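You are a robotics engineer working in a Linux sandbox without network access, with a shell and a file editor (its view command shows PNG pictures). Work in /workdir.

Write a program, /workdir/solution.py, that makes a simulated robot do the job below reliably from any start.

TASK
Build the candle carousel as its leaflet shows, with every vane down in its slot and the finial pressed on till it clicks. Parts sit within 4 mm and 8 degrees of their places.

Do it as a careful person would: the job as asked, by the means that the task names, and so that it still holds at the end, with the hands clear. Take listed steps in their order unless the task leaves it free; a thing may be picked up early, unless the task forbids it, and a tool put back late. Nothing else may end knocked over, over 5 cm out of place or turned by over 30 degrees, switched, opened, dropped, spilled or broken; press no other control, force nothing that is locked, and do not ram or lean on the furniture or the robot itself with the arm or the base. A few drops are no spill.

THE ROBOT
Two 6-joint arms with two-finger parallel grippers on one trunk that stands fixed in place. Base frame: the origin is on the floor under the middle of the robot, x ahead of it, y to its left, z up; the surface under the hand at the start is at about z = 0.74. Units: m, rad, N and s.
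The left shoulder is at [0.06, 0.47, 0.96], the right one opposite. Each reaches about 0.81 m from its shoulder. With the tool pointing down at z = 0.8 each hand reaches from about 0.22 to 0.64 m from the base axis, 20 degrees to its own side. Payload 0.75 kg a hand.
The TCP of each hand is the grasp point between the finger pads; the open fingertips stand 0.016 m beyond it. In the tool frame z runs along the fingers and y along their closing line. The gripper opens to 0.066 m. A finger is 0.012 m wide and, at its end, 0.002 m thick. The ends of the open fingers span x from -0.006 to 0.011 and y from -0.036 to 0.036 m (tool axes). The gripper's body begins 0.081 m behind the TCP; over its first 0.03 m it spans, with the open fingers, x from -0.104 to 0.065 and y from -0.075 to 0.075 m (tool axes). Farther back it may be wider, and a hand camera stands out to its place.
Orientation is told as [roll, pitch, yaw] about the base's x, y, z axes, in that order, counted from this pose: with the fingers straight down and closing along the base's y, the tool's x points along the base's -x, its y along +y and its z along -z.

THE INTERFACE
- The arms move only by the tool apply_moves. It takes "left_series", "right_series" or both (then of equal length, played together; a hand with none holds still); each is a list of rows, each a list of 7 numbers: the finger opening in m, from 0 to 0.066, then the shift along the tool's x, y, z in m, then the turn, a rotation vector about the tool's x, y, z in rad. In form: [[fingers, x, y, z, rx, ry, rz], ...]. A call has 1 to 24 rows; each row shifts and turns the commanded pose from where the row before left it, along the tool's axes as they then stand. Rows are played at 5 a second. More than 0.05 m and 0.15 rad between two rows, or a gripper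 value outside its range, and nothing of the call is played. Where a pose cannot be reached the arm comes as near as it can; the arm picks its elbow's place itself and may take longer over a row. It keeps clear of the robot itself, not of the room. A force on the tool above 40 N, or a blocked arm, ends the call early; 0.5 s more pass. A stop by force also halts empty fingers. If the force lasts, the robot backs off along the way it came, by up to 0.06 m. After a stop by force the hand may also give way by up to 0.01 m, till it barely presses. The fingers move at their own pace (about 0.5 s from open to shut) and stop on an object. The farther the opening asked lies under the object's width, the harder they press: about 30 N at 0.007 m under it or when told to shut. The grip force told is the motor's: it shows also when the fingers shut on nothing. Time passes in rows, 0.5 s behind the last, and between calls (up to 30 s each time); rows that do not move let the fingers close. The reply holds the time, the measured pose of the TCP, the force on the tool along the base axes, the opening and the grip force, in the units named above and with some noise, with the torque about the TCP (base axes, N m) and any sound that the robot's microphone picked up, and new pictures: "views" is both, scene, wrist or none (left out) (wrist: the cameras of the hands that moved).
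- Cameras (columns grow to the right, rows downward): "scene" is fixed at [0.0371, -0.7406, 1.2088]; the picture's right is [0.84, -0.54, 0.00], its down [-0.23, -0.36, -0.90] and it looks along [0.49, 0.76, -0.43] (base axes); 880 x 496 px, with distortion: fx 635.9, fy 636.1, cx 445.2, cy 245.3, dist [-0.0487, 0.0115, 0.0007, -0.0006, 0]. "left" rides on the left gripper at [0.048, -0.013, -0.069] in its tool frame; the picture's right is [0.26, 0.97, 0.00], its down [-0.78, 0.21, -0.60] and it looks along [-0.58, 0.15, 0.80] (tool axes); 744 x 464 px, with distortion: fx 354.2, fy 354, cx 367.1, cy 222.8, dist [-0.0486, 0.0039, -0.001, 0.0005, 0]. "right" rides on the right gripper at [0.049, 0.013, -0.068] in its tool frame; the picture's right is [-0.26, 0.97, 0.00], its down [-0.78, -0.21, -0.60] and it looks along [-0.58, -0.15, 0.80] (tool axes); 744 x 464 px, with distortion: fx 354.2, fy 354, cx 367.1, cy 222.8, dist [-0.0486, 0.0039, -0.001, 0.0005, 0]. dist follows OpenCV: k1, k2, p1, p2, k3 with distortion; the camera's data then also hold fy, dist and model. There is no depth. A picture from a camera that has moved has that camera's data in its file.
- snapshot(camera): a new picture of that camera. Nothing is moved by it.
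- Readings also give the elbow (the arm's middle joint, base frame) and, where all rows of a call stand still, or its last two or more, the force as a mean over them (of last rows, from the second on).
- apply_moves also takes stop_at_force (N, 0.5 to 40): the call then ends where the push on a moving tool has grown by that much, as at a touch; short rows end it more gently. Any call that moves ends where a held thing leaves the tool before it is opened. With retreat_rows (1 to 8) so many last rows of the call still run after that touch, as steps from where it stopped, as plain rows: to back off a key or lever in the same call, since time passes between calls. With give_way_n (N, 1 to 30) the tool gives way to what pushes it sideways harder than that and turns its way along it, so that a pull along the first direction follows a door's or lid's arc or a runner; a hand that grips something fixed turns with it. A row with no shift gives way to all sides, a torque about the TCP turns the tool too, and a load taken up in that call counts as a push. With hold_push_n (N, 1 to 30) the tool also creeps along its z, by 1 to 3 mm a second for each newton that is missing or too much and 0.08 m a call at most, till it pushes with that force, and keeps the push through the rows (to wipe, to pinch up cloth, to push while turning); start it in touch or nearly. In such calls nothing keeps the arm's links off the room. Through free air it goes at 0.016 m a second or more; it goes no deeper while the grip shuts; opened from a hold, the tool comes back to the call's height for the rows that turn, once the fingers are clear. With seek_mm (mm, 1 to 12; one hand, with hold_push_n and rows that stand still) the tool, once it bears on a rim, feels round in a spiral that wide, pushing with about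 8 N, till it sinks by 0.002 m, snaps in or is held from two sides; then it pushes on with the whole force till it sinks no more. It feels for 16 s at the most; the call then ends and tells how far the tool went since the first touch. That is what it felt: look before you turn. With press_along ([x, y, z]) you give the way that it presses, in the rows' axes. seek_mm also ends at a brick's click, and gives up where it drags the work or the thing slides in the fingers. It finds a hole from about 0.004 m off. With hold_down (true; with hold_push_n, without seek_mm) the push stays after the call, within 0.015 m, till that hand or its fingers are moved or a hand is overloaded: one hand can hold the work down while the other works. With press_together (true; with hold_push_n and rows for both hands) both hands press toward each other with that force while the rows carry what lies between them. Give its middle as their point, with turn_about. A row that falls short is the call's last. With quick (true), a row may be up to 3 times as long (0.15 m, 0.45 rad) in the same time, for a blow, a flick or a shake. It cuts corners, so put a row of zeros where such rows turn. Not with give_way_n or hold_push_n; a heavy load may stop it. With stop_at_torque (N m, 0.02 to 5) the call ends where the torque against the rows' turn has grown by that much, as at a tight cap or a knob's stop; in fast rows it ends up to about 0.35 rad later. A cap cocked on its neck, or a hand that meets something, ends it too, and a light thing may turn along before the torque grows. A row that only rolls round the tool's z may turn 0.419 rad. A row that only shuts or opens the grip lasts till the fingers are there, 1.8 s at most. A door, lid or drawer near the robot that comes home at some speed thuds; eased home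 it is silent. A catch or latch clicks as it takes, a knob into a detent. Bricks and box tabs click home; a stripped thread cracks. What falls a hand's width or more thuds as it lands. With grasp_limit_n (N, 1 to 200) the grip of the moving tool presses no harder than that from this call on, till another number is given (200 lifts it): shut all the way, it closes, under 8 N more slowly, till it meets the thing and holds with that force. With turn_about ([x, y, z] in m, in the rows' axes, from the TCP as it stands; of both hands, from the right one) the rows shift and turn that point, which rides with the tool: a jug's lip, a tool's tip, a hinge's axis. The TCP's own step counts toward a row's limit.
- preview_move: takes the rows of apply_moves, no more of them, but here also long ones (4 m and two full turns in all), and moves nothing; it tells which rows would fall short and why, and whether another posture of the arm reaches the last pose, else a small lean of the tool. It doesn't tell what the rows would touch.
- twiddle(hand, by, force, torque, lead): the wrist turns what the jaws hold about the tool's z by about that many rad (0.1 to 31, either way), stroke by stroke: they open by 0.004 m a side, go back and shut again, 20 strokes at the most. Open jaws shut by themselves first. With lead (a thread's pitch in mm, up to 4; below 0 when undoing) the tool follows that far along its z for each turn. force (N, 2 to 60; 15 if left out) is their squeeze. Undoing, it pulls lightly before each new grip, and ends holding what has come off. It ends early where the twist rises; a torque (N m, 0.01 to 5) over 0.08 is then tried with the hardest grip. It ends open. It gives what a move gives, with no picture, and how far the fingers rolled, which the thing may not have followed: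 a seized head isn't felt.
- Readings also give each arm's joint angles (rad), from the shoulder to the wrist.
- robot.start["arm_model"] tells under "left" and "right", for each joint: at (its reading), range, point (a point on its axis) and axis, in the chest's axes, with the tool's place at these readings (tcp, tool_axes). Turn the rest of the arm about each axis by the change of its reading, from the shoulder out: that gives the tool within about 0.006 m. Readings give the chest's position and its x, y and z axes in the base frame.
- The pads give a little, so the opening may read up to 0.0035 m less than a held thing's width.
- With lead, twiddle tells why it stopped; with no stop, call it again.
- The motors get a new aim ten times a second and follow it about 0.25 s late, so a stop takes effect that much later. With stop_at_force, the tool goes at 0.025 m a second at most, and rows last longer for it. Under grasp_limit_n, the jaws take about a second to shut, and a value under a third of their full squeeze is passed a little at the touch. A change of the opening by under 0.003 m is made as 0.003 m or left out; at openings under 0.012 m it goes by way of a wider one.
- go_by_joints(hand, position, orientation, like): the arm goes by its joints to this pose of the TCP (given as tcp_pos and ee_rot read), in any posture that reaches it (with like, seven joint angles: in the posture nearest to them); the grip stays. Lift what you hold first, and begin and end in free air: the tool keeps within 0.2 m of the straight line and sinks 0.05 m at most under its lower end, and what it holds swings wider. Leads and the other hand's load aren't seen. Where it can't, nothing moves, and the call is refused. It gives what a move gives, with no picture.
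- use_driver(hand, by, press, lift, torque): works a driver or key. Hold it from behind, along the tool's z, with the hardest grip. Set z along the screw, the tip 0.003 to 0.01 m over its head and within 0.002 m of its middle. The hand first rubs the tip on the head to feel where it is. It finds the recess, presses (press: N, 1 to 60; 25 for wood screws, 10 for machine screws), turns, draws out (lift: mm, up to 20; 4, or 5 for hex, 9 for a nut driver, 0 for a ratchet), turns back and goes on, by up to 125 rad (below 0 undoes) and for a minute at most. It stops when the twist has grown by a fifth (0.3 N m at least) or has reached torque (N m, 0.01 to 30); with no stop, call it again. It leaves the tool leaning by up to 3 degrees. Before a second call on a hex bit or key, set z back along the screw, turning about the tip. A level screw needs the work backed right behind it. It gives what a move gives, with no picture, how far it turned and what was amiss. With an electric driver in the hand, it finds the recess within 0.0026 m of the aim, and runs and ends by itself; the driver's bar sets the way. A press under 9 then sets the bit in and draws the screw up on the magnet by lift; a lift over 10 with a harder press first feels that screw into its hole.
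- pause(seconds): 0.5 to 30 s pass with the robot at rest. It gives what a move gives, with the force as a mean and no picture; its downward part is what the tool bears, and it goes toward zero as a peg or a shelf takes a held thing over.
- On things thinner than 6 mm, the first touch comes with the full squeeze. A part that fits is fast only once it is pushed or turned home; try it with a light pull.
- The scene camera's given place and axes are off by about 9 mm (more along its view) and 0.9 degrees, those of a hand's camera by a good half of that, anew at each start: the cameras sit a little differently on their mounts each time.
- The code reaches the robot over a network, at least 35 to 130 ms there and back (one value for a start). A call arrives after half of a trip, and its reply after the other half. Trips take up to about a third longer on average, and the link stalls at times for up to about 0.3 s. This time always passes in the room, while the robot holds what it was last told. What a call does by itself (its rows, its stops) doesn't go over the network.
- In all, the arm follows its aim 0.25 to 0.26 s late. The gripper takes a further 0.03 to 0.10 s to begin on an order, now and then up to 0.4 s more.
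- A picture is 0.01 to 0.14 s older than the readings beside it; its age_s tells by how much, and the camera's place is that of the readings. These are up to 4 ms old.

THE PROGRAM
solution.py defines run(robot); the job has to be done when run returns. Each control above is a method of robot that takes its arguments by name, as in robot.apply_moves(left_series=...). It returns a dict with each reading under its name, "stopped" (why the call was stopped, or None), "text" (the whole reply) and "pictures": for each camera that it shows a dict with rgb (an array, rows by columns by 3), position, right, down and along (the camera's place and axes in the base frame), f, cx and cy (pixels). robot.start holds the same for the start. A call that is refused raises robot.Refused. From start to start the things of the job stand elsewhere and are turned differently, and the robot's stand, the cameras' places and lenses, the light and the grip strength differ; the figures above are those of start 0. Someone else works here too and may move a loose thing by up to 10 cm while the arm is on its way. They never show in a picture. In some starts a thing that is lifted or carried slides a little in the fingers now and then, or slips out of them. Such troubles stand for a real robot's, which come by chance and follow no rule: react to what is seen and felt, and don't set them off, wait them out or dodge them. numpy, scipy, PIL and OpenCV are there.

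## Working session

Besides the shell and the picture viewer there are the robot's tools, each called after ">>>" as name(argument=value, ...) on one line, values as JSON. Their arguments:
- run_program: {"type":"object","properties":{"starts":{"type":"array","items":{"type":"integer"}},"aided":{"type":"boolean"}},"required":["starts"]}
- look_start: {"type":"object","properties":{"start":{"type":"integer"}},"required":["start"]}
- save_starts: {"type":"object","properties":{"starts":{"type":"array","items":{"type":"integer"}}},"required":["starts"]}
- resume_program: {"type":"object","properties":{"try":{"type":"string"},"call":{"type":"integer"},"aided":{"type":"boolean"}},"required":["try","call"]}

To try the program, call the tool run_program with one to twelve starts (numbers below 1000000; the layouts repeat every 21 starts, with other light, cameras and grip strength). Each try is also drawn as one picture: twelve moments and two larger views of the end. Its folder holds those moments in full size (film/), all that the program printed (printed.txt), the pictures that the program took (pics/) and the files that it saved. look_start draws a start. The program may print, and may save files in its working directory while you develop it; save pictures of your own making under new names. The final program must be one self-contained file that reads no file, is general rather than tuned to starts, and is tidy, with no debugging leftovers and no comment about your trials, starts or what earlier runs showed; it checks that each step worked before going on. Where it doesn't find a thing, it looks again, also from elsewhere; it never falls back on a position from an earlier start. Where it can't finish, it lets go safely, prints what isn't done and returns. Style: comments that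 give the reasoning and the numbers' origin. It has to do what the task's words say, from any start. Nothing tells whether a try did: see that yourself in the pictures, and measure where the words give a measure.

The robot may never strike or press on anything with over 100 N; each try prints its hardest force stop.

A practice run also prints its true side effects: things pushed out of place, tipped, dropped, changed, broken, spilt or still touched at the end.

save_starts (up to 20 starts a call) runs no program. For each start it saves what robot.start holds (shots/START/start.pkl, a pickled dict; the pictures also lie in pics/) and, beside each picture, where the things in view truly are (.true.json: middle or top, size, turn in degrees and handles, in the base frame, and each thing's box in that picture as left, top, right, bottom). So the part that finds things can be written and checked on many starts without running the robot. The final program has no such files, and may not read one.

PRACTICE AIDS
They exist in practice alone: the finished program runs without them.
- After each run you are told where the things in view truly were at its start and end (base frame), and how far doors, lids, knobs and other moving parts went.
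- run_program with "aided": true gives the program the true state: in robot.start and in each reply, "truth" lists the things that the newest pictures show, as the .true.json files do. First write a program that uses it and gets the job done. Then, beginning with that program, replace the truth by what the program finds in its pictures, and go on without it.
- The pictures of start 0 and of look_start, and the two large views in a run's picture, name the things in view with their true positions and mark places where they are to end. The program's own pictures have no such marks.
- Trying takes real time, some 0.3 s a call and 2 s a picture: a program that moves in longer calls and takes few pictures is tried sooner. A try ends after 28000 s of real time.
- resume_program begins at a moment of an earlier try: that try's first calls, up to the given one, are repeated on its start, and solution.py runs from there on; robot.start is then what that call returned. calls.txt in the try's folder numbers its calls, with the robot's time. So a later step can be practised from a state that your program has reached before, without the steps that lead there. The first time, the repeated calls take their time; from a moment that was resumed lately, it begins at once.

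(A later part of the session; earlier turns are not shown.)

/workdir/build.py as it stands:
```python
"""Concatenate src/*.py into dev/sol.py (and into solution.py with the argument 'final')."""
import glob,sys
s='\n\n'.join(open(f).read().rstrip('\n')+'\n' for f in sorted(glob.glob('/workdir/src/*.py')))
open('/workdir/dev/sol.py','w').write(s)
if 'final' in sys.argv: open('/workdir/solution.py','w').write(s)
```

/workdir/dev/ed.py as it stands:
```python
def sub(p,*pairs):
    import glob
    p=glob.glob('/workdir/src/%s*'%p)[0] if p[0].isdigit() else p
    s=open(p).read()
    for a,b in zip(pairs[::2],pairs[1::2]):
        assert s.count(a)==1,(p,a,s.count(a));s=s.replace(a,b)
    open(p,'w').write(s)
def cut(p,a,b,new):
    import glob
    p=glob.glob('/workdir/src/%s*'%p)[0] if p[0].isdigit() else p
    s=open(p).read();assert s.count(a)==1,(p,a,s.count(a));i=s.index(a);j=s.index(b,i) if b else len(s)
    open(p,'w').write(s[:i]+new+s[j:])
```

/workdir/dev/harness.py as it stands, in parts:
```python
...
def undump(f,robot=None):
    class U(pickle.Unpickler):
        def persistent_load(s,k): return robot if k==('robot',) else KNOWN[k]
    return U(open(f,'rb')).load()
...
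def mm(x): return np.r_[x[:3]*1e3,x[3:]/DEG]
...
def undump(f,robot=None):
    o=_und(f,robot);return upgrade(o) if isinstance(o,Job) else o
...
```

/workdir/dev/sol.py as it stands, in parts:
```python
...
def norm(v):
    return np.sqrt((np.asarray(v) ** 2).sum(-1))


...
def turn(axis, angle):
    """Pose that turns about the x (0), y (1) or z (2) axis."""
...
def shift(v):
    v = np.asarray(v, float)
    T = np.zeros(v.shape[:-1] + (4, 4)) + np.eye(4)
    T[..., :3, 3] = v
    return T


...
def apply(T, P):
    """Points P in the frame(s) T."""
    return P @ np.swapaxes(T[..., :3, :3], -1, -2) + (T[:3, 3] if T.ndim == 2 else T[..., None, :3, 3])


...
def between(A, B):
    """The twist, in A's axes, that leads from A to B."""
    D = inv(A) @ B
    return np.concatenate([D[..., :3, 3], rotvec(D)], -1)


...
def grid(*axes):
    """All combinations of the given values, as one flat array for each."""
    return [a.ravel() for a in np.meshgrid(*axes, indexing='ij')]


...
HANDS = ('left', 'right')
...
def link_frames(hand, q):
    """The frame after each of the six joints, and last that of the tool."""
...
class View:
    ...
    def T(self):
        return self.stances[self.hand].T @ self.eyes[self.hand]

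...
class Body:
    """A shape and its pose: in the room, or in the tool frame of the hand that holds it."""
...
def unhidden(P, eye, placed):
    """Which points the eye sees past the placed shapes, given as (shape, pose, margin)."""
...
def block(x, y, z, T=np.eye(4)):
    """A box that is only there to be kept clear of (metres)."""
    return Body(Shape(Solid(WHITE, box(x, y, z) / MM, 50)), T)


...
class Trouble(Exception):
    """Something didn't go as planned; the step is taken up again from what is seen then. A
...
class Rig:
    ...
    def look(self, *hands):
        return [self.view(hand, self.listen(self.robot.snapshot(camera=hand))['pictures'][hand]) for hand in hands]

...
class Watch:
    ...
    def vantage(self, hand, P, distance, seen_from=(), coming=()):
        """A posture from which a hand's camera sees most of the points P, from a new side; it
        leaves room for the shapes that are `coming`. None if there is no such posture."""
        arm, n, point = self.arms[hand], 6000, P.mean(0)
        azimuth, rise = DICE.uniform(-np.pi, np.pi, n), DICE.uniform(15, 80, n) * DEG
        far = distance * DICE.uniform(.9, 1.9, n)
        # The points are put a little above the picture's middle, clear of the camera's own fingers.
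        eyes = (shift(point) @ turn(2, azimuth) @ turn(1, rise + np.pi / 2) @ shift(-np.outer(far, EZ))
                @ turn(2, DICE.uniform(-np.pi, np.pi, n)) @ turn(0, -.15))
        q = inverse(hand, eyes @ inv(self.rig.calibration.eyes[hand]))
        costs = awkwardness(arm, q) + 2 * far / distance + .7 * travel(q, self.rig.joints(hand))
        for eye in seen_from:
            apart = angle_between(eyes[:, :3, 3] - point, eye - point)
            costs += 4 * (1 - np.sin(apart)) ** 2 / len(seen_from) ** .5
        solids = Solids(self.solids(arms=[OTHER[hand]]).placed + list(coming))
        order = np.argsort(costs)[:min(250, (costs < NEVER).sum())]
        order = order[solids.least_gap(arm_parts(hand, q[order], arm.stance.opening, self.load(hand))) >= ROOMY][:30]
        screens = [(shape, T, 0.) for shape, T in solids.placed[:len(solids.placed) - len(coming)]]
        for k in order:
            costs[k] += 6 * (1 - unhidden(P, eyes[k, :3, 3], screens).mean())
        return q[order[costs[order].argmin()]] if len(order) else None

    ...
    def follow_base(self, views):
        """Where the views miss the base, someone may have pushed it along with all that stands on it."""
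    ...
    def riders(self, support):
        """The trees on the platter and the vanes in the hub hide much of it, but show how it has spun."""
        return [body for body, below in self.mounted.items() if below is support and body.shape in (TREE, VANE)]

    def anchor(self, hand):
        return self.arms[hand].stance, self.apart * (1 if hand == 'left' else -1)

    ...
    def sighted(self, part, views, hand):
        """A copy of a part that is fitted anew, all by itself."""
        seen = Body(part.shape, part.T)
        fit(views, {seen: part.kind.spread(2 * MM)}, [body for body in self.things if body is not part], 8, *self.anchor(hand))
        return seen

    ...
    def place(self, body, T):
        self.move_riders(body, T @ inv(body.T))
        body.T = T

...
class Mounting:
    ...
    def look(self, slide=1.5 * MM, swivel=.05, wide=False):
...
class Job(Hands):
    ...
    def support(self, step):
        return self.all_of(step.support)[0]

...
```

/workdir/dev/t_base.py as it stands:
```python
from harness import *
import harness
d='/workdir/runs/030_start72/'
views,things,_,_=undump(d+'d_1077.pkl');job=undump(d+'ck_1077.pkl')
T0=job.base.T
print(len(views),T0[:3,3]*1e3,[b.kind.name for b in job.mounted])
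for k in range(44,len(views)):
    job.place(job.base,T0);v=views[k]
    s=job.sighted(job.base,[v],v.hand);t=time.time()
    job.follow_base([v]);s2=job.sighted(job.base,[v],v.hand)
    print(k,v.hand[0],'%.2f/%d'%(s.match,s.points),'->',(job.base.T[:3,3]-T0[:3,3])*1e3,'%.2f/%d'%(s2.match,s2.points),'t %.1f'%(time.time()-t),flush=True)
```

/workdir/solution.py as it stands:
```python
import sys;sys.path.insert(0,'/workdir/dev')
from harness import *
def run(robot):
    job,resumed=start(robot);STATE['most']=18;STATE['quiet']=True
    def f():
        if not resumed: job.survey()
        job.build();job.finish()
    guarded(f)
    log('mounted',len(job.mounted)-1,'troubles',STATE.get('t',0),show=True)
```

View /workdir/v/a.png

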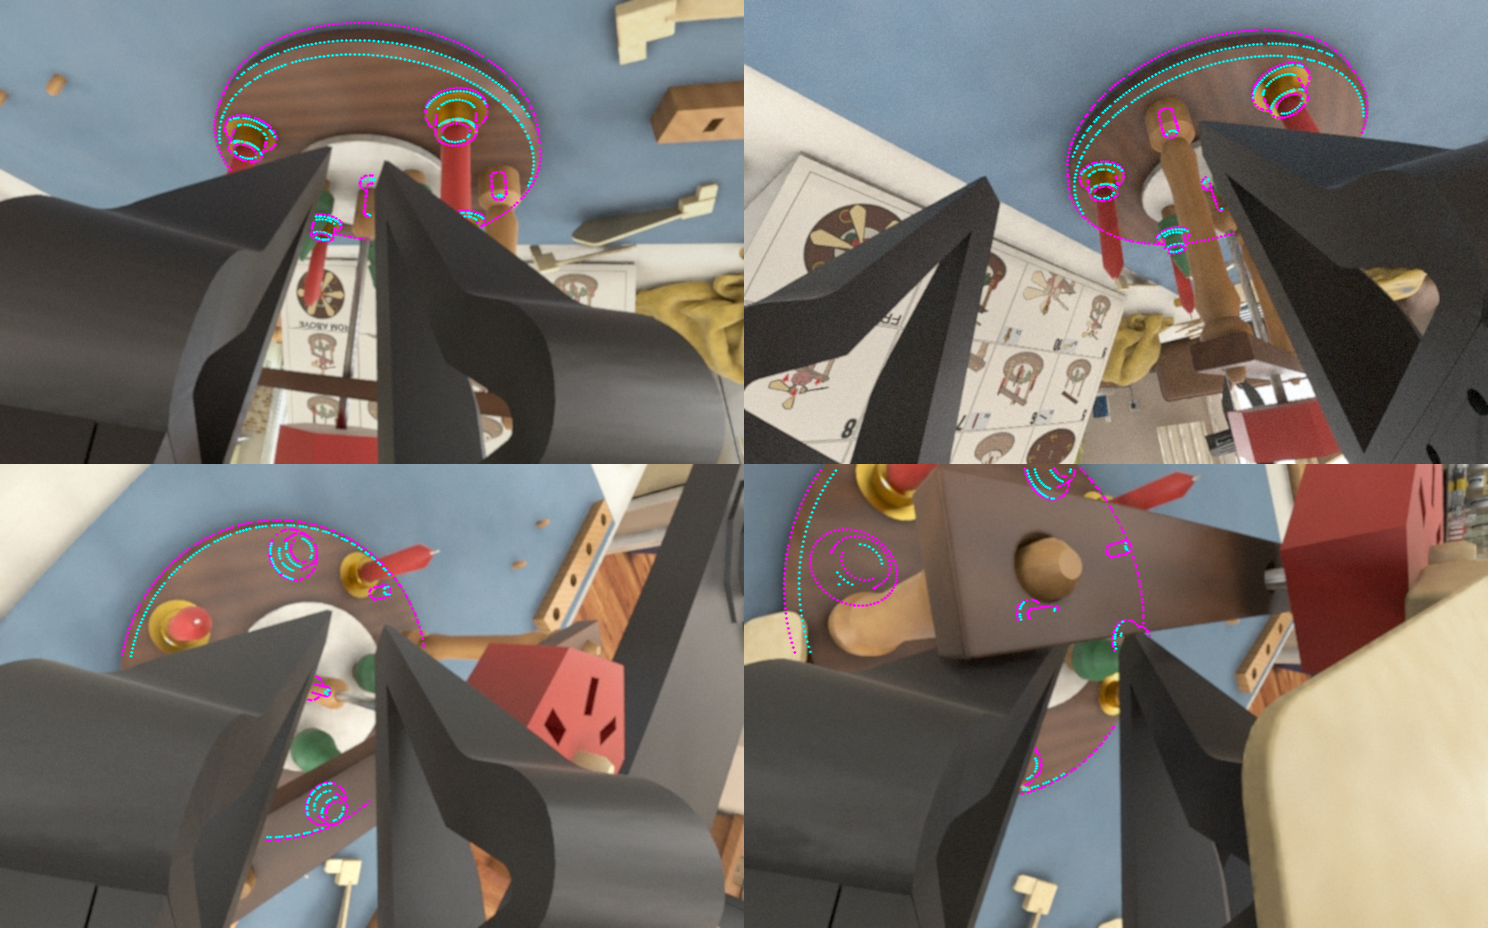

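```bash
cd /workdir; cat > /tmp/e.py <<'EOF'
from ed import sub,cut
cut('85','''    def follow_base(self, views):''','''    def riders(self, support):''','''    def follow_base(self, views):
        """Where the views miss the base, it may have been pushed along with all that stands on it.
        Then its rim is looked for within 10 cm, and after that its cups, turn by turn."""
        def fitted(T):
            seen = Body(BASE, T)
            for reach in (24, 10):
                self.place(base, seen.T)
                fit(views, {seen: np.array([reach / 2 * MM, reach / 2 * MM, 1 * MM, .002, .002, .06])},
                    [body for body in self.things if body is not base], reach, *self.anchor(views[0].hand))
            return seen

        def clearness(body):
            # Its shaded side shows poorly against the mat, so that even a true pose may match only by half.
            return body.points * (body.match - .25)

        base, known = self.base, self.base.T
        if (seen := self.sighted(base, views, views[0].hand)).points > 100 and seen.match < .2:
            moves = np.stack(grid(*[np.arange(-5, 6) * .02] * 2, [0]), -1)
            seen = max(map(fitted, shift(moves[norm(moves) < .105]) @ known), key=clearness)
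            seen = max(map(fitted, seen.T @ turn(2, np.arange(-45, 46, 7.5) * DEG)), key=clearness)
            self.place(base, seen.T if clearness(seen) > 35 and seen.match > .5 else known)

''')
EOF
PYTHONPATH=dev python /tmp/e.py; ./py dev/t_base.py | awk '$3!="0.00/0"'; sed -i 's/(job.base.T\[:3,3\]-T0\[:3,3\])\*1e3/mm(between(T0,job.base.T))/' dev/t_base.py;  ./py dev/t_base.py | awk '$3!="0.00/0"' | grep -v 't 0.0'
```

```text
76 [483.2  28.8 745.1] ['base', 'platter', 'tree', 'tree', 'tree', 'post', 'post', 'beam', 'taper', 'taper', 'taper', 'taper', 'hub']
44 l 0.49/296 -> [0. 0. 0.] 0.49/296 t 0.0
45 l 1.00/80 -> [0. 0. 0.] 1.00/80 t 0.0
46 l 0.39/17 -> [0. 0. 0.] 0.39/17 t 0.0
50 r 0.54/262 -> [0. 0. 0.] 0.54/262 t 0.0
54 l 0.04/230 -> [ 4.2 59.7  1.5] 0.90/202 t 4.4
57 r 0.02/124 -> [0. 0. 0.] 0.02/124 t 1.9
60 l 0.19/70 -> [0. 0. 0.] 0.19/70 t 0.0
62 l 0.00/53 -> [0. 0. 0.] 0.00/53 t 0.0
63 l 0.04/275 -> [37.8 57.8  1.6] 0.80/154 t 4.4
66 l 0.18/6 -> [0. 0. 0.] 0.18/6 t 0.0
68 r 0.01/104 -> [0. 0. 0.] 0.01/104 t 2.5
70 l 0.06/38 -> [0. 0. 0.] 0.06/38 t 0.0
71 l 0.00/2 -> [0. 0. 0.] 0.00/2 t 0.0
74 l 0.03/86 -> [0. 0. 0.] 0.03/86 t 0.0
76 [483.2  28.8 745.1] ['base', 'platter', 'tree', 'tree', 'tree', 'post', 'post', 'beam', 'taper', 'taper', 'taper', 'taper', 'hub']
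54 l 0.04/230 -> [  4.2  59.7   1.4   0.    0.2 -32.9] 0.90/202 t 5.0
57 r 0.02/124 -> [0. 0. 0. 0. 0. 0.] 0.02/124 t 2.1
63 l 0.04/275 -> [ 37.7  57.8   1.6  -0.   -0.2 -28.3] 0.80/154 t 4.9
68 r 0.01/104 -> [0. 0. 0. 0. 0. 0.] 0.01/104 t 2.6
```

```bash
cd /workdir; grep -n "TROUBLE\|detect\|forget\|mount\| pick\|put down\|!" runs/030_start72/log.txt | tail -42 | cut -c1-200; grep -n "" runs/030_start72/calls.txt | sed -n '1025,1080p' | cut -c1-150
```

```text
480: 754 1759   TROUBLE there is no place to put the vane down ['bring', 'put_down']
481: 754 1759  put down vane left
483: 758 1778  forget vane [382.4 335.3 774.3]
487: 811 1914  detect 19 hub 0.87 [403.6 272.3 744.8] up 1.00 vane 0.92 [402.1 289.9 767.4] up 1.00 missing []
488: 811 1914  pick vane left [246.9 243.2 747.3] up [-0.  -0.8  0.6] w 6.2 cost 5.0 tilt 33 skew 28 at [ 0.   0.  12.2]
501: 827 1968  forget vane [258.7 205.7 750.2]
502: 827 1968   TROUBLE the fingers did not get the vane ['bring', 'fetch_early', 'take', 'pick', 'grasp']
503: 841 2000  detect 5 vane 0.93 [247.  243.5 747.1] up 0.63 missing []
504: 841 2000  pick hub left [404.  272.6 744.7] up [-0.  0.  1.] w 54.0 cost 1.3 tilt 22 skew 0 at [-0.  -0.4 11.1]
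516: 852 2034  mount hub left [  0.    0.  146.3] tilt 23
532: 872 2068  mounted hub [ 0.1 -0.9 -0.1 -0.6 -1.  -0.1] 0.83
533: 872 2068  pick vane left [399.7 286.5 768.8] up [-0.  0.  1.] w 6.2 cost 1.5 tilt 18 skew 0 at [ 1.5  0.  12.4]
537: 878 2088  forget vane [395.5 327.6 771.2]
538: 878 2088   TROUBLE the vane is not where it was ['bring', 'take', 'pick']
539: 899 2132  detect 9  missing ['vane']
540: 934 2228  detect 23  missing ['vane']
541: 934 2228  detect 23  missing ['vane']
542:1041 2527    ! apply_moves stopped in row 6 (left hand): the force on the tool passed its limit at 40 N (the readings are from after the stop); the commanded pose is now the measured one []
543:1075 2611    ! apply_moves stopped in row 9 (left hand): the arm was blocked (hand on something outside); the commanded pose is now the measured one []
544:1077 2614  detect 76  missing ['vane']
545:1077 2614  pick vane left [247.6 244.5 748. ] up [-0.  -0.8  0.6] w 6.2 cost 3.7 tilt 40 skew 18 at [ 0.2  0.  12.3]
557:1094 2681  put down vane left
558:1094 2681   TROUBLE there is no place to put the vane down ['bring', 'fetch_early', 'put_down']
564:1102 2706   TROUBLE there is no clear way for the right arm ['bring', 'hand_over', 'go']
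627:1218 2986  mount vane right [17.  0. 22.] tilt 116
635:1228 3024  forget hub [485.2  31.3 926.1]
636:1228 3024   TROUBLE the hub is not to be seen clearly ['bring', 'run', 'approach', 'look']
637:1228 3024  put down vane right
639:1234 3051  forget vane [ 554.4 -247.6  778.5]
650:1280 3160  forget vane [386.4 199.7 755.5]
651:1280 3160  forget vane [646.8 199.2 743.8]
652:1280 3160  detect 18 vane 0.88 [ 562.7 -223.5  748.4] up 0.11 vane 0.84 [378.2 186.2 749.9] up 0.16 missing ['hub', 'vane']
653:1374 3414  forget vane [555.5 214.9 755. ]
654:1374 3414  detect 54 vane 0.68 [544.  252.7 749.2] up 0.07 missing ['hub', 'vane']
655:1374 3414  detect 54  missing ['hub', 'vane']
656:1488 3728  detect 99  missing ['hub', 'vane']
657:1488 3728   TROUBLE no hub is to be found ['bring', 'find_again']
666:1521 3846  detect 12  missing ['hub', 'vane']
667:1563 3956  detect 29  missing ['hub', 'vane']
668:1563 3956  detect 29  missing ['hub', 'vane']
669:1735 4411  detect 96  missing ['hub', 'vane']
686:1735 4411 mounted 11 troubles 12
1025:1025 2490.6 s snapshot
1026:1026 2494.9 s apply_moves
1027:1027 2495.0 s snapshot
1028:1028 2500.5 s apply_moves
1029:1029 2502.3 s apply_moves
1030:1030 2502.4 s snapshot
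1031:1031 2507.9 s apply_moves
1032:1032 2509.5 s apply_moves
1033:1033 2509.6 s snapshot
1034:1034 2515.2 s apply_moves
1035:1035 2517.4 s apply_moves
1036:1036 2517.5 s snapshot
1037:1037 2523.2 s apply_moves
1038:1038 2524.2 s apply_moves
1039:1039 2524.3 s snapshot
1040:1040 2525.2 s go_by_joints
1041:1041 2526.9 s apply_moves
1042:1042 2527.8 s go_by_joints
1043:1043 2533.3 s apply_moves
1044:1044 2537.3 s apply_moves
1045:1045 2537.4 s snapshot
1046:1046 2541.7 s apply_moves
1047:1047 2541.8 s snapshot
1048:1048 2547.2 s apply_moves
1049:1049 2547.2 s snapshot
1050:1050 2552.8 s apply_moves
1051:1051 2556.0 s apply_moves
1052:1052 2556.1 s snapshot
1053:1053 2561.7 s apply_moves
1054:1054 2563.3 s apply_moves
1055:1055 2563.4 s snapshot
1056:1056 2564.3 s go_by_joints
1057:1057 2568.9 s apply_moves
1058:1058 2569.1 s snapshot
1059:1059 2574.6 s apply_moves
1060:1060 2579.7 s apply_moves
1061:1061 2579.8 s snapshot
1062:1062 2585.4 s apply_moves
1063:1063 2589.6 s apply_moves
1064:1064 2589.7 s snapshot
1065:1065 2592.1 s apply_moves
1066:1066 2592.2 s snapshot
1067:1067 2595.3 s apply_moves
1068:1068 2595.4 s snapshot
1069:1069 2598.9 s apply_moves
1070:1070 2599.0 s snapshot
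1071:1071 2604.7 s apply_moves
1072:1072 2607.5 s apply_moves
1073:1073 2607.6 s snapshot
1074:1074 2608.5 s go_by_joints
1075:1075 2610.9 s apply_moves
1076:1076 2613.8 s apply_moves
1077:1077 2613.9 s snapshot
1078:1078 2649.3 s apply_moves
1079:1079 2652.3 s apply_moves
1080:1080 2653.3 s apply_moves
```

```bash
cd /workdir; cat > /tmp/e.py <<'EOF'
from ed import sub,cut
sub('85','''        Then its rim is looked for within 10 cm, and after that its cups, turn by turn."""''','''        Then its rim is looked for within 10 cm, and its cups turn by turn. Tells whether it has moved."""''',
'''            self.place(base, seen.T if clearness(seen) > 35 and seen.match > .5 else known)
''','''            self.place(base, seen.T if clearness(seen) > 35 and seen.match > .55 else known)
        return base.T is not known
''',
'''                    views += self.rig.look(hand)
                    lack -=''','''                    views += self.rig.look(hand)
                    if self.base:
                        self.follow_base(views[-1:])
                    lack -=''')
sub('90','''            if job.setbacks and support.points > 100 and support.match < .25 and not support.kind.fixed:
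''','''            if wide and job.follow_base(views):
                raise Trouble('the base has been moved')
            if job.setbacks and support.points > 100 and support.match < .25 and not support.kind.fixed:
''')
sub('85','"""The base stays put; platter and hub spin freely and rock a little on their pins."""','"""The base stands firm; platter and hub spin freely and rock a little on their pins."""')
EOF
PYTHONPATH=dev python /tmp/e.py
cat > dev/t_base4.py <<'EOF'
from harness import *
import harness
for d in sorted(glob.glob('/workdir/runs/029_*')+glob.glob('/workdir/runs/030_*')):
    cks=sorted(glob.glob(d+'/ck_*'));n=0;trig=[];seenv=set()
    for f in sorted(glob.glob(d+'/d_*'))[::-1]:
        N=f[-8:-4];ck=[c for c in cks if c[-8:-4]<=N]
        if not ck: continue
        views,things,_,_=undump(f);job=undump(ck[-1]);T0=job.base.T
        for v in views:
            key=tuple(v.T[:3,3].round(5))
            if key in seenv: continue
            seenv.add(key);job.place(job.base,T0)
            s=job.sighted(job.base,[v],v.hand);n+=s.points>100
            if s.points>100 and s.match<.2:
                mv=job.follow_base([v]);trig.append('%s %.2f/%d %s'%(N,s.match,s.points,mm(between(T0,job.base.T))[[0,1,5]] if mv else '-'))
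    print(d[-11:],n,trig[:8],len(trig),flush=True)
EOF
./py dev/t_base4.py
```

```text
029_start42 11 [] 0
029_start49 18 [] 0
029_start51 58 [] 0
029_start53 34 [] 0
029_start55 73 [] 0
029_start56 22 [] 0
029_start57 17 [] 0
029_start58 275 ['2867 0.02/101 -', '2867 0.06/187 [-21.8 -84.4  13.5]', '2867 0.03/141 -', '2867 0.05/110 -', '2867 0.03/264 -', '2867 0.14/105 [-27.3 -88.7  12.4]', '2867 0.02/115 -', '2867 0.02/228 -'] 73
029_start59 14 [] 0
029_start60 16 [] 0
029_start61 124 [] 0
029_start62 19 [] 0
030_start64 32 [] 0
030_start65 13 [] 0
030_start66 16 [] 0
030_start67 30 [] 0
030_start68 23 [] 0
030_start69 16 [] 0
030_start71 16 [] 0
Still running in the background as job /tmp/bash_jobs.1000/ea3fc40833e0 (pid 10969).
```

```bash
cd /workdir; sleep 45; cat /tmp/bash_jobs.1000/ea3fc40833e0/stdout | tail -5 | cut -c1-300; grep -n "TROUBLE\|detect\|forget\|mounted\|put down\|!" runs/029_start58/log.txt | cut -c1-170 | head -70
```

```text
030_start66 16 [] 0
030_start67 30 [] 0
030_start68 23 [] 0
030_start69 16 [] 0
030_start71 16 [] 0
1:  44  114  detect 20 base 0.91 missing ['racks', 'post', 'taper', 'platter', 'hub', 'beam', 'tree', 'finial', 'vane']
2:  44  114  detect 20 post 0.89 [ 379.6 -137.9  746. ] up 1.00 post 0.83 [ 380.  -197.5  746. ] up 1.00 tape 0.98 [ 305.7 -188.1  746.9] up 1.00 tape 0.97 [ 306.5 -288.3
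3:  44  114  detect 20  missing ['vane']
4: 188  505  detect 75 vane 0.78 [381.5 333.6 758.6] up 0.86 vane 0.77 [250.5 293.1 750.7] up 0.89 missing []
33: 231  618  mounted platter [ 0.2 -0.   0.6  0.1  0.1  0.4] 0.93
62: 269  709  mounted tree [-0.   0.2  0.4 -0.5 -0.3 -0.1] 0.89
97: 300  770  NOT mounted tree [ 1.4 -1.6 -6.   0.1  2.6  0.1] 0.17
98: 300  770  forget tree [470.1   3.9 789.8]
99: 300  770   TROUBLE the tree does not sit in its place ['bring', 'run']
109: 310  800  mounted tree [-0.1 -0.4  0.3  0.   0.   1. ] 0.98
142: 350  883  mounted tree [0.2 0.2 0.5 0.1 0.2 0.1] 0.98
172: 383  949  mounted post [-1.1 -1.2  0.1 -0.3 -0.6  0.1] 0.71
211: 440 1048  mounted post [ 0.2 -0.1 -0.2 -0.1  0.1  0. ] 0.76
298: 564 1291  mounted beam [-0.3  0.5  0.3  0.   0.7 -0.1] 0.90
329: 604 1391  mounted taper [ 0.3 -0.5 -0.1  0.2  0.  -0. ] 0.99
359: 645 1488  mounted taper [ 0.3 -0.3  0.4 -0.6  0.1  0. ] 0.99
388: 684 1576  mounted taper [ 0.2  0.3 -0.1  0.2 -0.2 -0. ] 0.99
416: 714 1629  mounted taper [ 0.1 -0.4 -1.1  1.  -0.4  0.2] 0.90
446: 746 1693  NOT mounted hub [  9.1 -10.8  -2.4   3.4   2.8  -2.4] 0.50
447: 746 1693  forget hub [487.3  41.1 931. ]
448: 746 1693   TROUBLE the hub does not sit in its place ['bring', 'run']
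457: 776 1758  detect 12  missing ['hub']
458: 809 1836  detect 26  missing ['hub']
459: 809 1836  detect 26  missing ['hub']
460: 963 2241  detect 85  missing ['hub']
461: 963 2241   TROUBLE no platter is to be found ['bring', 'find_again']
470: 974 2298  detect 4  missing ['hub']
471:1131 2680  forget vane [ 744.8 -462.3  786.2]
472:1131 2680  detect 66  missing ['hub', 'vane']
473:1131 2680   TROUBLE no platter is to be found ['bring', 'find_again']
482:1139 2727  detect 4  missing ['hub', 'vane']
483:1298 3141  detect 67 vane 0.75 [513.9 185.4 751.2] up 0.12 missing ['hub']
484:1298 3141   TROUBLE no platter is to be found ['bring', 'find_again']
493:1307 3189  detect 4  missing ['hub']
494:1477 3610  detect 70  missing ['hub']
503:1485 3659  detect 4  missing ['hub']
504:1643 4055  detect 67  missing ['hub']
505:1643 4055   TROUBLE no hub is to be found ['bring', 'find_again']
514:1651 4102  detect 4  missing ['hub']
515:1814 4500  detect 70  missing ['hub']
516:1814 4500   TROUBLE no hub is to be found ['bring', 'find_again']
525:1821 4545  detect 3  missing ['hub']
526:1989 4974  detect 67  missing ['hub']
527:1989 4974   TROUBLE no hub is to be found ['bring', 'find_again']
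536:1999 5027  detect 4  missing ['hub']
537:2165 5449  detect 70  missing ['hub']
538:2165 5449   TROUBLE no platter is to be found ['bring', 'find_again']
547:2174 5498  detect 4  missing ['hub']
548:2207 5582    ! apply_moves None ['heard: thud']
549:2338 5900  detect 69  missing ['hub']
550:2338 5900   TROUBLE no platter is to be found ['bring', 'find_again']
559:2348 5953  detect 4  missing ['hub']
560:2517 6371  detect 68  missing ['hub']
561:2517 6371   TROUBLE no platter is to be found ['bring', 'find_again']
570:2525 6418  detect 4  missing ['hub']
571:2689 6824  detect 69  missing ['hub']
572:2689 6824   TROUBLE no platter is to be found ['bring', 'find_again']
581:2699 6875  detect 4  missing ['hub']
582:2867 7293  detect 70  missing ['hub']
583:2867 7293   TROUBLE no platter is to be found ['bring', 'find_again']
617:2867 7293 mounted 11 troubles 13
```

```bash
cd /workdir; cat /tmp/bash_jobs.1000/ea3fc40833e0/stdout | tail -5 | cut -c1-300; grep -n "class Turned" -A14 src/30_shape.py; sed -n 1,60p src/70_room.py
```

```text
030_start66 16 [] 0
030_start67 30 [] 0
030_start68 23 [] 0
030_start69 16 [] 0
030_start71 16 [] 0
35:class Turned(Piece):
36-    """A solid of revolution; the profile (radius, height) runs outwards, up and back in."""
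37-
38-    def __init__(self, colour, profile, at=(0, 0, 0), step=1.5):
39-        super().__init__()
40-        at, profile = np.array(at, float), np.array(profile, float)
41-        steps = np.diff(profile, axis=0)
42-        normals = unit(steps[:, ::-1] * [1, -1])
43-
44-        def ring(radius, height, fractions):
45-            out = np.c_[np.cos(2 * np.pi * fractions), np.sin(2 * np.pi * fractions), 0 * fractions]
46-            return at + radius * out + height * EZ, out
47-
48-        for k, ((r, z), (dr, dz), (nr, nz)) in enumerate(zip(profile, steps, normals)):
49-            if k and r > 0 and angle_between(np.r_[normals[k - 1], 0], [nr, nz, 0]) > 25 * DEG:
# ---------------------------------------------------------------------------------------------
# Keeping clear of things
# ---------------------------------------------------------------------------------------------

NEVER = 1e3      # the cost of what cannot be done
ROOMY = .016     # clearances are not worked out beyond this
HOME = {hand: np.array([0, -.39, 1.75, 0, 1.3, 0]) for hand in HANDS}


class Solids:
    """The convex pieces of placed shapes, given as (shape, pose)."""

    def __init__(self, placed):
        self.placed = list(placed)
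        self.planes = np.vstack([shape.planes @ inv(T) for shape, T in self.placed]).astype(np.float32)
        bounds = np.array([(P.min(0), P.max(0)) for shape, T in self.placed for P in (apply(T, h) for h in shape.hulls)])
        self.low, self.high = np.float32(bounds[:, 0]), np.float32(bounds[:, 1])

    def gap(self, shape, T, most=ROOMY):
        """How far a shape in each of the poses T stays from these solids."""
        if len(T) > 250:
            return np.concatenate([self.gap(shape, T[k:k + 250], most) for k in range(0, len(T), 250)])
        points, centres, radii = shape.bunches
        gaps, centres, reach = np.full(len(T), most), np.float32(apply(T, centres)), np.float32(radii[:, None] + most)
        low, high = centres - reach, centres + reach
        # Boxes round all poses, then round each pose and each bunch, sort out what is far away.
        k = np.nonzero(((self.low < high.max((0, 1), initial=-9)) & (self.high > low.min((0, 1), initial=9))).all(1))[0]
        i, j = np.nonzero(((self.low[k] < high.max(1)[:, None]) & (self.high[k] > low.min(1)[:, None])).all(2))
        j, b = np.nonzero(((self.low[k := k[j], None] < high[i]) & (self.high[k, None] > low[i])).all(2))
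        i, planes = i[j], self.planes[k[j]]
        near = ((planes[..., :3] @ centres[i, b, :, None])[..., 0] + planes[..., 3]).max(1) < reach[b, 0]
        i, b, planes = i[near], b[near], planes[near] @ np.float32(T[i[near]])
        np.minimum.at(gaps, i, (planes[..., :3] @ np.float32(points[b]).transpose(0, 2, 1) + planes[..., 3:]).max(1).min(1))
        return gaps

    def least_gap(self, parts):
        """The least gap of several shapes, given as (shape, poses, margin), for each set of poses."""
        gaps = np.full(len(parts[0][1]), ROOMY)
        for shape, T, margin in parts:
            alive = gaps > -4 * MM
            gaps[alive] = np.minimum(gaps[alive], self.gap(shape, T[alive], ROOMY + margin) - margin)
        return gaps


def gripper_parts(T, opening):
    """The margins make up for the spacing of the feelers, and for what the model leaves out."""
    return [(finger, F, 0.) for finger, F in finger_poses(T, opening)] + [(PALM, T, 5 * MM)]


def arm_parts(hand, q, opening, load=None):
    frames = link_frames(hand, q)
    return (gripper_parts(frames[-1], opening) + [(link, frames[k], 12 * MM) for k, link in LINKS.items()]
            + ([(load.shape, frames[-1] @ load.T, 0.)] if load else []))


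def awkwardness(arm, q):
    """The cost of postures. They keep some way from the joints' ends, from a stretched elbow and
    a straight wrist (where rows are ambiguous), and from folding the bracket onto the forearm."""
    read = q - arm.offsets
    spare = np.minimum(read - JOINT_LOW, JOINT_HIGH - read) - (.04, .008, .04, .08, .05, .08)
```

```bash
cd /workdir; cat > /tmp/e.py <<'EOF'
from ed import sub,cut
sub('85','''        for hand, zone in itertools.product(HANDS, unseen):
''','''        if tops and self.losses:
            # It may also sit on the carousel, which is 0.21 m wide and 0.235 m high when it is finished.
            unseen.append(block((-.1, .1), (-.1, .1), (0, .235), self.base.T))
        for hand, zone in itertools.product(HANDS, unseen):
''')
EOF
PYTHONPATH=dev python /tmp/e.py
cat /tmp/bash_jobs.1000/ea3fc40833e0/stdout | tail -5 | cut -c1-300
cat > dev/t_h.py <<'EOF'
from harness import *
import harness
job=undump('/workdir/runs/030_start72/ck_1077.pkl')
unseen=[block((-1,1),(-1,1),(-.02,.075),job.mat[0]),block((-.1,.1),(-.1,.1),(0,.235),job.base.T)]
for b in list(job.mounted)[1:]:
    P=apply(b.T,b.kind.marks);o=[]
    for z in (unseen[:1],unseen):
        for hand in HANDS:
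            q=job.vantage(hand,P,.19,[],[(x.shape,x.T) for x in z])
            if q is None: o.append(' none');continue
            eye=(link_frames(hand,q)[-1]@job.rig.calibration.eyes[hand])[:3,3]
            o.append('%.2f/%.0f%%'%(norm(eye-P.mean(0)),100*unhidden(P,eye,[(x.shape,x.T,0.) for x in job.things if x is not b and not x.hand]).mean()))
    print(b.kind.name,*o,flush=True)
EOF
./py dev/t_h.py
```

```text
030_start66 16 [] 0
030_start67 30 [] 0
030_start68 23 [] 0
030_start69 16 [] 0
030_start71 16 [] 0
platter 0.18/70% 0.20/65%  none  none
tree 0.20/90%  none  none  none
tree 0.20/90% 0.21/90%  none  none
tree 0.18/90% 0.21/90%  none  none
post 0.18/95% 0.18/85%  none 0.18/90%
post 0.18/95% 0.20/95% 0.18/95%  none
beam 0.17/70% 0.19/70% 0.22/80% 0.23/60%
taper 0.19/70% 0.23/70% 0.21/70%  none
taper 0.21/70% 0.19/70%  none 0.22/70%
taper 0.18/70% 0.18/70%  none  none
taper 0.17/70% 0.19/70%  none  none
hub 0.17/95% 0.17/100% 0.20/100% 0.20/100%
```

```bash
cd /workdir; kill -- -$(cat /tmp/bash_jobs.1000/ea3fc40833e0/pid); cat > /tmp/e.py <<'EOF'
from ed import sub,cut
sub('85','''        if tops and self.losses:
            # It may also sit on the carousel, which is 0.21 m wide and 0.235 m high when it is finished.
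            unseen.append(block((-.1, .1), (-.1, .1), (0, .235), self.base.T))
''','''        if tops and any(kind.shape is HUB for kind, _ in self.losses):
            # With a hub that was lost, anything may have got into the space of the wheel.
            unseen.append(block((-.095, .095), (-.095, .095), (.16, .21), self.base.T))
''','min(250, (costs < NEVER).sum())','min(500, (costs < NEVER).sum())')
EOF
PYTHONPATH=dev python /tmp/e.py; sed -i 's/block((-.1,.1),(-.1,.1),(0,.235),job.base.T)/block((-.095,.095),(-.095,.095),(.16,.21),job.base.T)/' dev/t_h.py; time ./py dev/t_h.py
```

```text
platter 0.18/70% 0.20/65%  none 0.25/50%
tree 0.20/90% 0.23/90%  none  none
tree 0.20/90% 0.21/90% 0.21/90% 0.23/90%
tree 0.18/90% 0.21/90% 0.22/90% 0.22/90%
post 0.18/95% 0.18/85% 0.23/90% 0.17/90%
post 0.18/95% 0.20/95% 0.18/95% 0.26/80%
beam 0.17/70% 0.19/70% 0.21/60% 0.21/55%
taper 0.19/70% 0.23/70% 0.21/70%  none
taper 0.21/70% 0.19/70%  none 0.23/70%
taper 0.18/70% 0.18/70% 0.22/70% 0.21/70%
taper 0.17/70% 0.19/70% 0.20/70% 0.21/70%
hub 0.17/95% 0.17/100% 0.17/95% 0.18/100%
real	0m8.623s
user	0m8.558s
sys	0m0.060s
```

```bash
cd /workdir; python build.py final; wc solution.py; head -50 solution.py; grep -n -i "start [0-9]\|trial\|debug\|pickle\|open(\|earlier run\|print(" solution.py; python -m pyflakes solution.py 2>&1 | head; awk 'length>130' solution.py | wc -l; python -c "
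import time;t=time.time();import solution;print(time.time()-t)"
```

```text
  2899  19738 154592 solution.py
"""Builds the candle carousel in the order of its leaflet."""
import itertools
from contextlib import suppress
from functools import cached_property

import cv2
import numpy as np
from scipy import ndimage
from scipy.sparse import csgraph
from scipy.spatial import ConvexHull, cKDTree
from scipy.spatial.distance import cdist
from scipy.spatial.transform import Rotation

cv2.setNumThreads(1)
MM = 1e-3
DEG = np.pi / 180
EX, EY, EZ = np.eye(3)


# ---------------------------------------------------------------------------------------------
# Poses (4 x 4 matrices; most helpers also take stacks of them)
# ---------------------------------------------------------------------------------------------

def norm(v):
    return np.sqrt((np.asarray(v) ** 2).sum(-1))


def unit(v):
    return np.asarray(v) / np.maximum(norm(v), 1e-12)[..., None]


def cross(a, b):
    a, b = np.asarray(a), np.asarray(b)
    return np.stack([a[..., 1] * b[..., 2] - a[..., 2] * b[..., 1],
                     a[..., 2] * b[..., 0] - a[..., 0] * b[..., 2],
                     a[..., 0] * b[..., 1] - a[..., 1] * b[..., 0]], -1)


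def wrap(angle, period=2 * np.pi):
    return (angle + period / 2) % period - period / 2


def turn(axis, angle):
    """Pose that turns about the x (0), y (1) or z (2) axis."""
    c, s = np.cos(angle), np.sin(angle)
    T = np.zeros(np.shape(angle) + (4, 4))
    i, j = (axis + 1) % 3, (axis + 2) % 3
    T[..., axis, axis] = T[..., 3, 3] = 1
    T[..., i, i] = T[..., j, j] = c
    T[..., i, j], T[..., j, i] = -s, s
2342:            trials = [Body(part.shape, T, part.hand) for T in starts]
2343:            for trial in trials:
2344:                fit(views, {trial: in_hand(trial, 2 * MM, .08)}, [body for body in self.things if body is not part],
2346:            best = max(trials, key=lambda trial: trial.evidence)
2838:        print('Trying again, since %s.' % trouble)
2889:        print('Not done: %s.' % ', '.join(left) if left else 'The carousel is built.')
2898:        print('Giving up, since %s.' % trouble)
python3.13: No module named pyflakes
3
5.700531482696533
```

```bash
cd /workdir; cat src/60_rig.py; df -h /workdir | tail -1; du -sh runs
```

```text
# ---------------------------------------------------------------------------------------------
# Driving the soft arms
# ---------------------------------------------------------------------------------------------

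OPEN = .066
JOINT_SIGNS = {'left': np.array([-1, 1, 1, -1, 1, -1]), 'right': np.ones(6)}


def read_joints(reply, hand):
    """The joint angles; the TCP's place, which is read more finely, sharpens them."""
    q = np.delete(reply[hand + '_joint angles'], 2) * JOINT_SIGNS[hand]
    T, told, J = forward(hand, q), read_pose(reply, hand), jacobian(hand, q)
    weighted = J.T / np.array([.1 * MM] * 3 + [.0012] * 3) ** 2
    return q + np.linalg.solve(weighted @ J + np.eye(6) / .0005 ** 2,
                               weighted @ np.r_[told[:3, 3] - T[:3, 3], rotvec(told @ inv(T))])


def gravity_levers(hand, q):
    """Roughly the torque (kg m) with which the arm's own weight turns each joint."""
    frames = link_frames(hand, q)
    levers = np.zeros(6)
    for last, mass, place in ((1, .8, (.02, 0, .2)), (2, .8, (0, 0, .15)), (5, 1., (-.02, 0, .09))):
        centre = apply(frames[last], np.array(place))
        for j in range(last + 1):
            levers[j] -= mass * cross(frames[j][:3, JOINT_AXES[j]], centre - frames[j][:3, 3])[2]
    return levers


class Arm:
    """Book-keeping for one arm. Joint angles are as read; `aim` is what the motors were told.

    Friction holds each joint until its aim is some way ahead of it. That lead is the sag under
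    the arm's weight plus or minus the play, and a joint lands off it by the scatter. The
    figures come from step responses; what they miss is learnt as the arm moves."""

    SAG = np.array([0, -.030, -.009, -.03, -.05, 0])
    PLAY = np.array([.003, .0106, .0055, .002, .0035, .004])
    PLAY_BY_LOAD = np.array([0, .0105, 0, 0, 0, 0])
    SCATTER = np.array([.0009, .002, .0025, .003, .0025, .0035])
    STIFFNESS = np.array([43, 265, 227, 78, 37, 10.])   # N m for each radian of lead

    def __init__(self, hand, calibration):
        self.hand, self.calibration = hand, calibration
        self.grip, self.stance, self.gains = OPEN, None, []
        self.aim, self.command, self.aim_known = None, None, False
        self.learnt = {1: np.zeros(6), -1: np.zeros(6)}

    @property
    def offsets(self):
        return self.calibration.offsets[self.hand]

    def lead(self, q, way=0):
        """How far ahead the aim must be to move each joint up (1), down (-1) or hold it (0)."""
        load = gravity_levers(self.hand, q)
        return (self.SAG * load + way * (self.PLAY + self.PLAY_BY_LOAD * abs(load))
                + (1 + way) / 2 * self.learnt[1] + (1 - way) / 2 * self.learnt[-1])

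    def learn(self, end, ways):
        """Correct the leads by how a move has ended. A free move ends within 6 mm and 17 mrad; beyond
        that the arm has met something, or the robot has cut rows short, and the aim is in doubt."""
        miss = between(forward(self.hand, end), forward(self.hand, self.stance.q))
        self.aim_known &= bool(norm(miss[:3]) < 6 * MM and norm(miss[3:]) < .017)
        for way, learnt in self.learnt.items() if self.aim_known else ():
            learnt[:] = np.clip(learnt + (ways == way) * .2 * np.clip(end - self.stance.q, -.005, .005), -.008, .008)

    def take_aim(self, aim, known):
        self.aim, self.command, self.aim_known = aim, forward(self.hand, aim), known

    def rows(self, aims):
        """The rows that lead from the present aim through the given ones."""
        rows = []
        for aim in np.clip(aims, JOINT_LOW + .002, JOINT_HIGH - .002):
            step = between(self.command, forward(self.hand, aim))
            parts = int(max(norm(step[:3]) / .045, norm(step[3:]) / .135)) + 1
            for T in forward(self.hand, np.linspace(self.aim, aim, parts + 1)[1:]):
                # Rows are rounded on their way. Each makes up for the last, or the errors would add up.
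                step = between(self.command, T)
                step = np.r_[step[:3].round(4), step[3:].round(3)]
                rows.append([float(self.grip)] + step.tolist())
                self.command = self.command @ twist(step)
            self.aim = np.array(aim)
        return rows

    def aims(self, path):
        """Aims that make the joints run along a path, and the way that each has gone last."""
        aims, way, turned_at = [], np.zeros(6), self.stance.q
        for q, ahead in zip(path, np.vstack([path[1:], path[-1:]])):
            # A joint is driven once it has a noticeable way to go, here or in the next row.
            driven = abs(ahead - turned_at) > .0004
            way = np.where(driven, np.sign(ahead - turned_at), way)
            turned_at = np.where(driven, q, turned_at)
            aims.append(np.where(way, q + self.lead(q, way), self.aim))
        return aims, way

    def smoothed(self, aims, way):
        """The robot renews its motors' aims only once they are 1 mm or 9 mrad off, and then with a
        jerk. Short steps keep the jerks small, and a quiver of the last joint keeps them coming."""
        steps = np.vstack([np.linspace(a, b, int(abs(b - a).max() / .004) + 2)[1:] for a, b in zip([self.aim] + aims, aims)])
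        steps[:-1, 5] += .012 * way * (-1) ** np.arange(len(steps) - 1, 0, -1)
        return steps


class Trouble(Exception):
    """Something didn't go as planned; the step is taken up again from what is seen then. A
    trouble that a new try is unlikely to mend weighs more."""

    def __init__(self, text, weight=1):
        super().__init__(text)
        self.weight = weight


class Rig:
    """Both arms and their cameras, in the calibrated frame."""

    def __init__(self, robot):
        self.robot, self.calibration, self.snaps = robot, Calibration(), 0
        self.arms = {hand: Arm(hand, self.calibration) for hand in HANDS}
        self.note(robot.start)
        for arm in self.arms.values():
            arm.take_aim(arm.stance.q + arm.lead(arm.stance.q), False)

    def listen(self, reply):
        self.snaps += any(word in str(reply.get('heard')) for word in ('snap', 'click'))
        return reply

    def note(self, reply):
        self.reply = self.listen(reply)
        for hand, arm in self.arms.items():
            q = read_joints(reply, hand)
            arm.stance = Stance(hand, q, reply[hand + '_opening'], self.calibration.tool(hand, q))

    @property
    def stances(self):
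        return {hand: arm.stance for hand, arm in self.arms.items()}

    def tool(self, hand):
        return self.arms[hand].stance.T

    def joints(self, hand):
        return self.arms[hand].stance.q + self.calibration.offsets[hand]

    def fix_aim(self, hand):
        """Rows only change the aim; where it isn't known, this sets it to hold the arm as it is."""
        arm = self.arms[hand]
        if not arm.aim_known:
            aim = arm.stance.q + arm.lead(arm.stance.q)
            T = forward(hand, aim)
            angles = Rotation.from_matrix((T @ POINTING_DOWN)[:3, :3]).as_euler('xyz')
            try:
                self.note(self.robot.go_by_joints(hand=hand, position=T[:3, 3].tolist(), orientation=angles.tolist(),
                                                  like=list(self.reply[hand + '_joint angles'])))
                arm.take_aim(aim, not self.reply['stopped'])
            except self.robot.Refused:
                pass

    def play(self, aims, **options):
        """Send aims to one hand or both; it is a trouble if they don't run to their end."""
        rows = {hand: self.arms[hand].rows(aims[hand]) for hand in aims}
        count = max(map(len, rows.values()))
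        rows = {h: r + [[float(self.arms[h].grip)] + [0.] * 6] * (count - len(r)) for h, r in rows.items()}
        for k in range(0, count, 24):
            try:
                self.note(self.robot.apply_moves(**{h + '_series': r[k:k + 24] for h, r in rows.items()}, **options))
                fault = self.reply['stopped'] or next(
                    (line for line in self.reply['text'].splitlines() if 'short' in line or 'reach' in line), None)
            except self.robot.Refused as refusal:
                fault = 'a move was refused (%s)' % refusal
            if fault:
                # The robot then goes on from where it has got to.
                for hand in rows:
                    self.arms[hand].take_aim(self.arms[hand].stance.q, False)
                raise Trouble(fault)

    def follow(self, paths, learn=True, fine=False):
        """Run along paths of true joint angles; then take the lead off, or the joints creep on."""
        aims, ways, ends = {}, {}, {}
        for hand, path in paths.items():
            self.fix_aim(hand)
            arm, path = self.arms[hand], path - self.calibration.offsets[hand]
            (aims[hand], ways[hand]), ends[hand] = arm.aims(path), path[-1]
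            aims[hand] += [aims[hand][-1], np.where(ways[hand], path[-1] + arm.lead(path[-1]), arm.aim)]
            if fine:
                aims[hand] = arm.smoothed(aims[hand], ways[hand][5] or 1)
        self.play(aims)
        for hand in paths if learn else ():
            self.arms[hand].learn(ends[hand], ways[hand])

    def straight(self, hand, goal, step, **options):
        """Move the tool along a straight line, in steps that shorten towards its end."""
        start = self.tool(hand)
        way = between(start, goal)
        count = max(norm(way[:3]), .15 * norm(way[3:])) / step
        path = inverse(hand, blend(start, goal, np.sin(np.linspace(0, np.pi / 2, int(1.5 * count) + 3)[1:])))
        if abs(np.diff(np.vstack([self.joints(hand), path]), axis=0)).max() > .7:
            raise Trouble('the arm cannot follow a straight line here')
        self.follow({hand: path}, **options)

    def arc(self, hand, point):
        """How a point on the tool moves for each radian of the shoulder."""
        return jacobian(hand, self.joints(hand), apply(self.tool(hand), point))[:3, 1]

    def settle(self, hand, goal, point, within, tries, height=1., lever=.012):
        """Correct the last millimetres till a point on the tool is at its place; gives what is left.

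        Each correction drives only those joints that gain more than their own scatter costs.
        Errors along the shoulder's arc count by the factor `height`, turns by `lever`."""
        arm, errors = self.arms[hand], [np.inf] * 3
        for attempt in range(tries + 1):
            T, arc = self.tool(hand), unit(self.arc(hand, point))
            scale = np.diag([1, 1, 1, lever, lever, lever])
            scale[:3, :3] -= (1 - height) * np.outer(arc, arc)
            error = scale @ np.r_[apply(goal, point) - apply(T, point), rotvec(goal @ inv(T))]
            errors.append(norm(error))
            # A large error that three corrections haven't lessened means that something is in the way.
            if errors[-1] < within or attempt == tries or min(errors[-3:]) > max(2.5 * MM, .7 * errors[-4]):
                return errors[-1]
            J = scale @ jacobian(hand, self.joints(hand), apply(T, point))
            chosen = np.array(list(itertools.product((0, 1), repeat=6)))[1:]
            Jc = J * chosen[:, None]
            steps = np.linalg.solve(Jc.transpose(0, 2, 1) @ Jc + 1e-4 * np.eye(6), (error @ Jc)[..., None])[..., 0]
            costs = norm(error - steps @ J.T) ** 2 + .7 * (norm(Jc * arm.SCATTER) ** 2).sum(1)
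            self.follow({hand: self.joints(hand) + np.outer((.5, 1), steps[costs.argmin()])}, fine=True)

    def sink(self, hand, point, depth, **options):
        """Lower a point on the tool by the shoulder alone, so that no other joint's scatter comes in."""
        fractions = np.linspace(0, 1, int(abs(depth) / (1.5 * MM)) + 3)[1:]
        turns = np.outer(fractions, np.eye(6)[1] * -depth / self.arc(hand, point)[2])
        self.follow({hand: self.joints(hand) + turns}, fine=True, **options)

    def press(self, hand, goal, point, force):
        """Push a point on the tool straight down. An aim that simply lay below it would push the soft
        arm sideways too; so each joint is given the lead that makes its own share of the force."""
        self.fix_aim(hand)
        arm, q = self.arms[hand], inverse(hand, goal)
        J = jacobian(hand, q, apply(goal, point))
        way = -np.sign(np.linalg.inv(J)[:, 2]) * (force > 0)
        aim = q - arm.offsets + arm.lead(q, way) - force * J[2] / arm.STIFFNESS
        self.play({hand: list(np.linspace(arm.aim, aim, 8)[1:]) + [aim] * 3})

    def fingers(self, hand, opening, **options):
        arm = self.arms[hand]
        arm.grip = float(np.clip(opening, 0, OPEN))
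        self.play({hand: [arm.aim] * 2}, **options)
        return arm.stance.opening

    def look(self, *hands):
        return [self.view(hand, self.listen(self.robot.snapshot(camera=hand))['pictures'][hand]) for hand in hands]

    def view(self, hand, picture):
        gains = self.arms[hand].gains
        guess = np.median(gains, 0) if gains else finger_gain(picture['rgb'])
        if (gain := mat_gain(picture['rgb'], guess)) is not None:
            gains.append(gain)
        return View(picture, hand, self.stances, self.calibration.eyes, gains[-1] if gains else guess)
/dev/vda        252G   29G   54G  35% /
27G	runs
```

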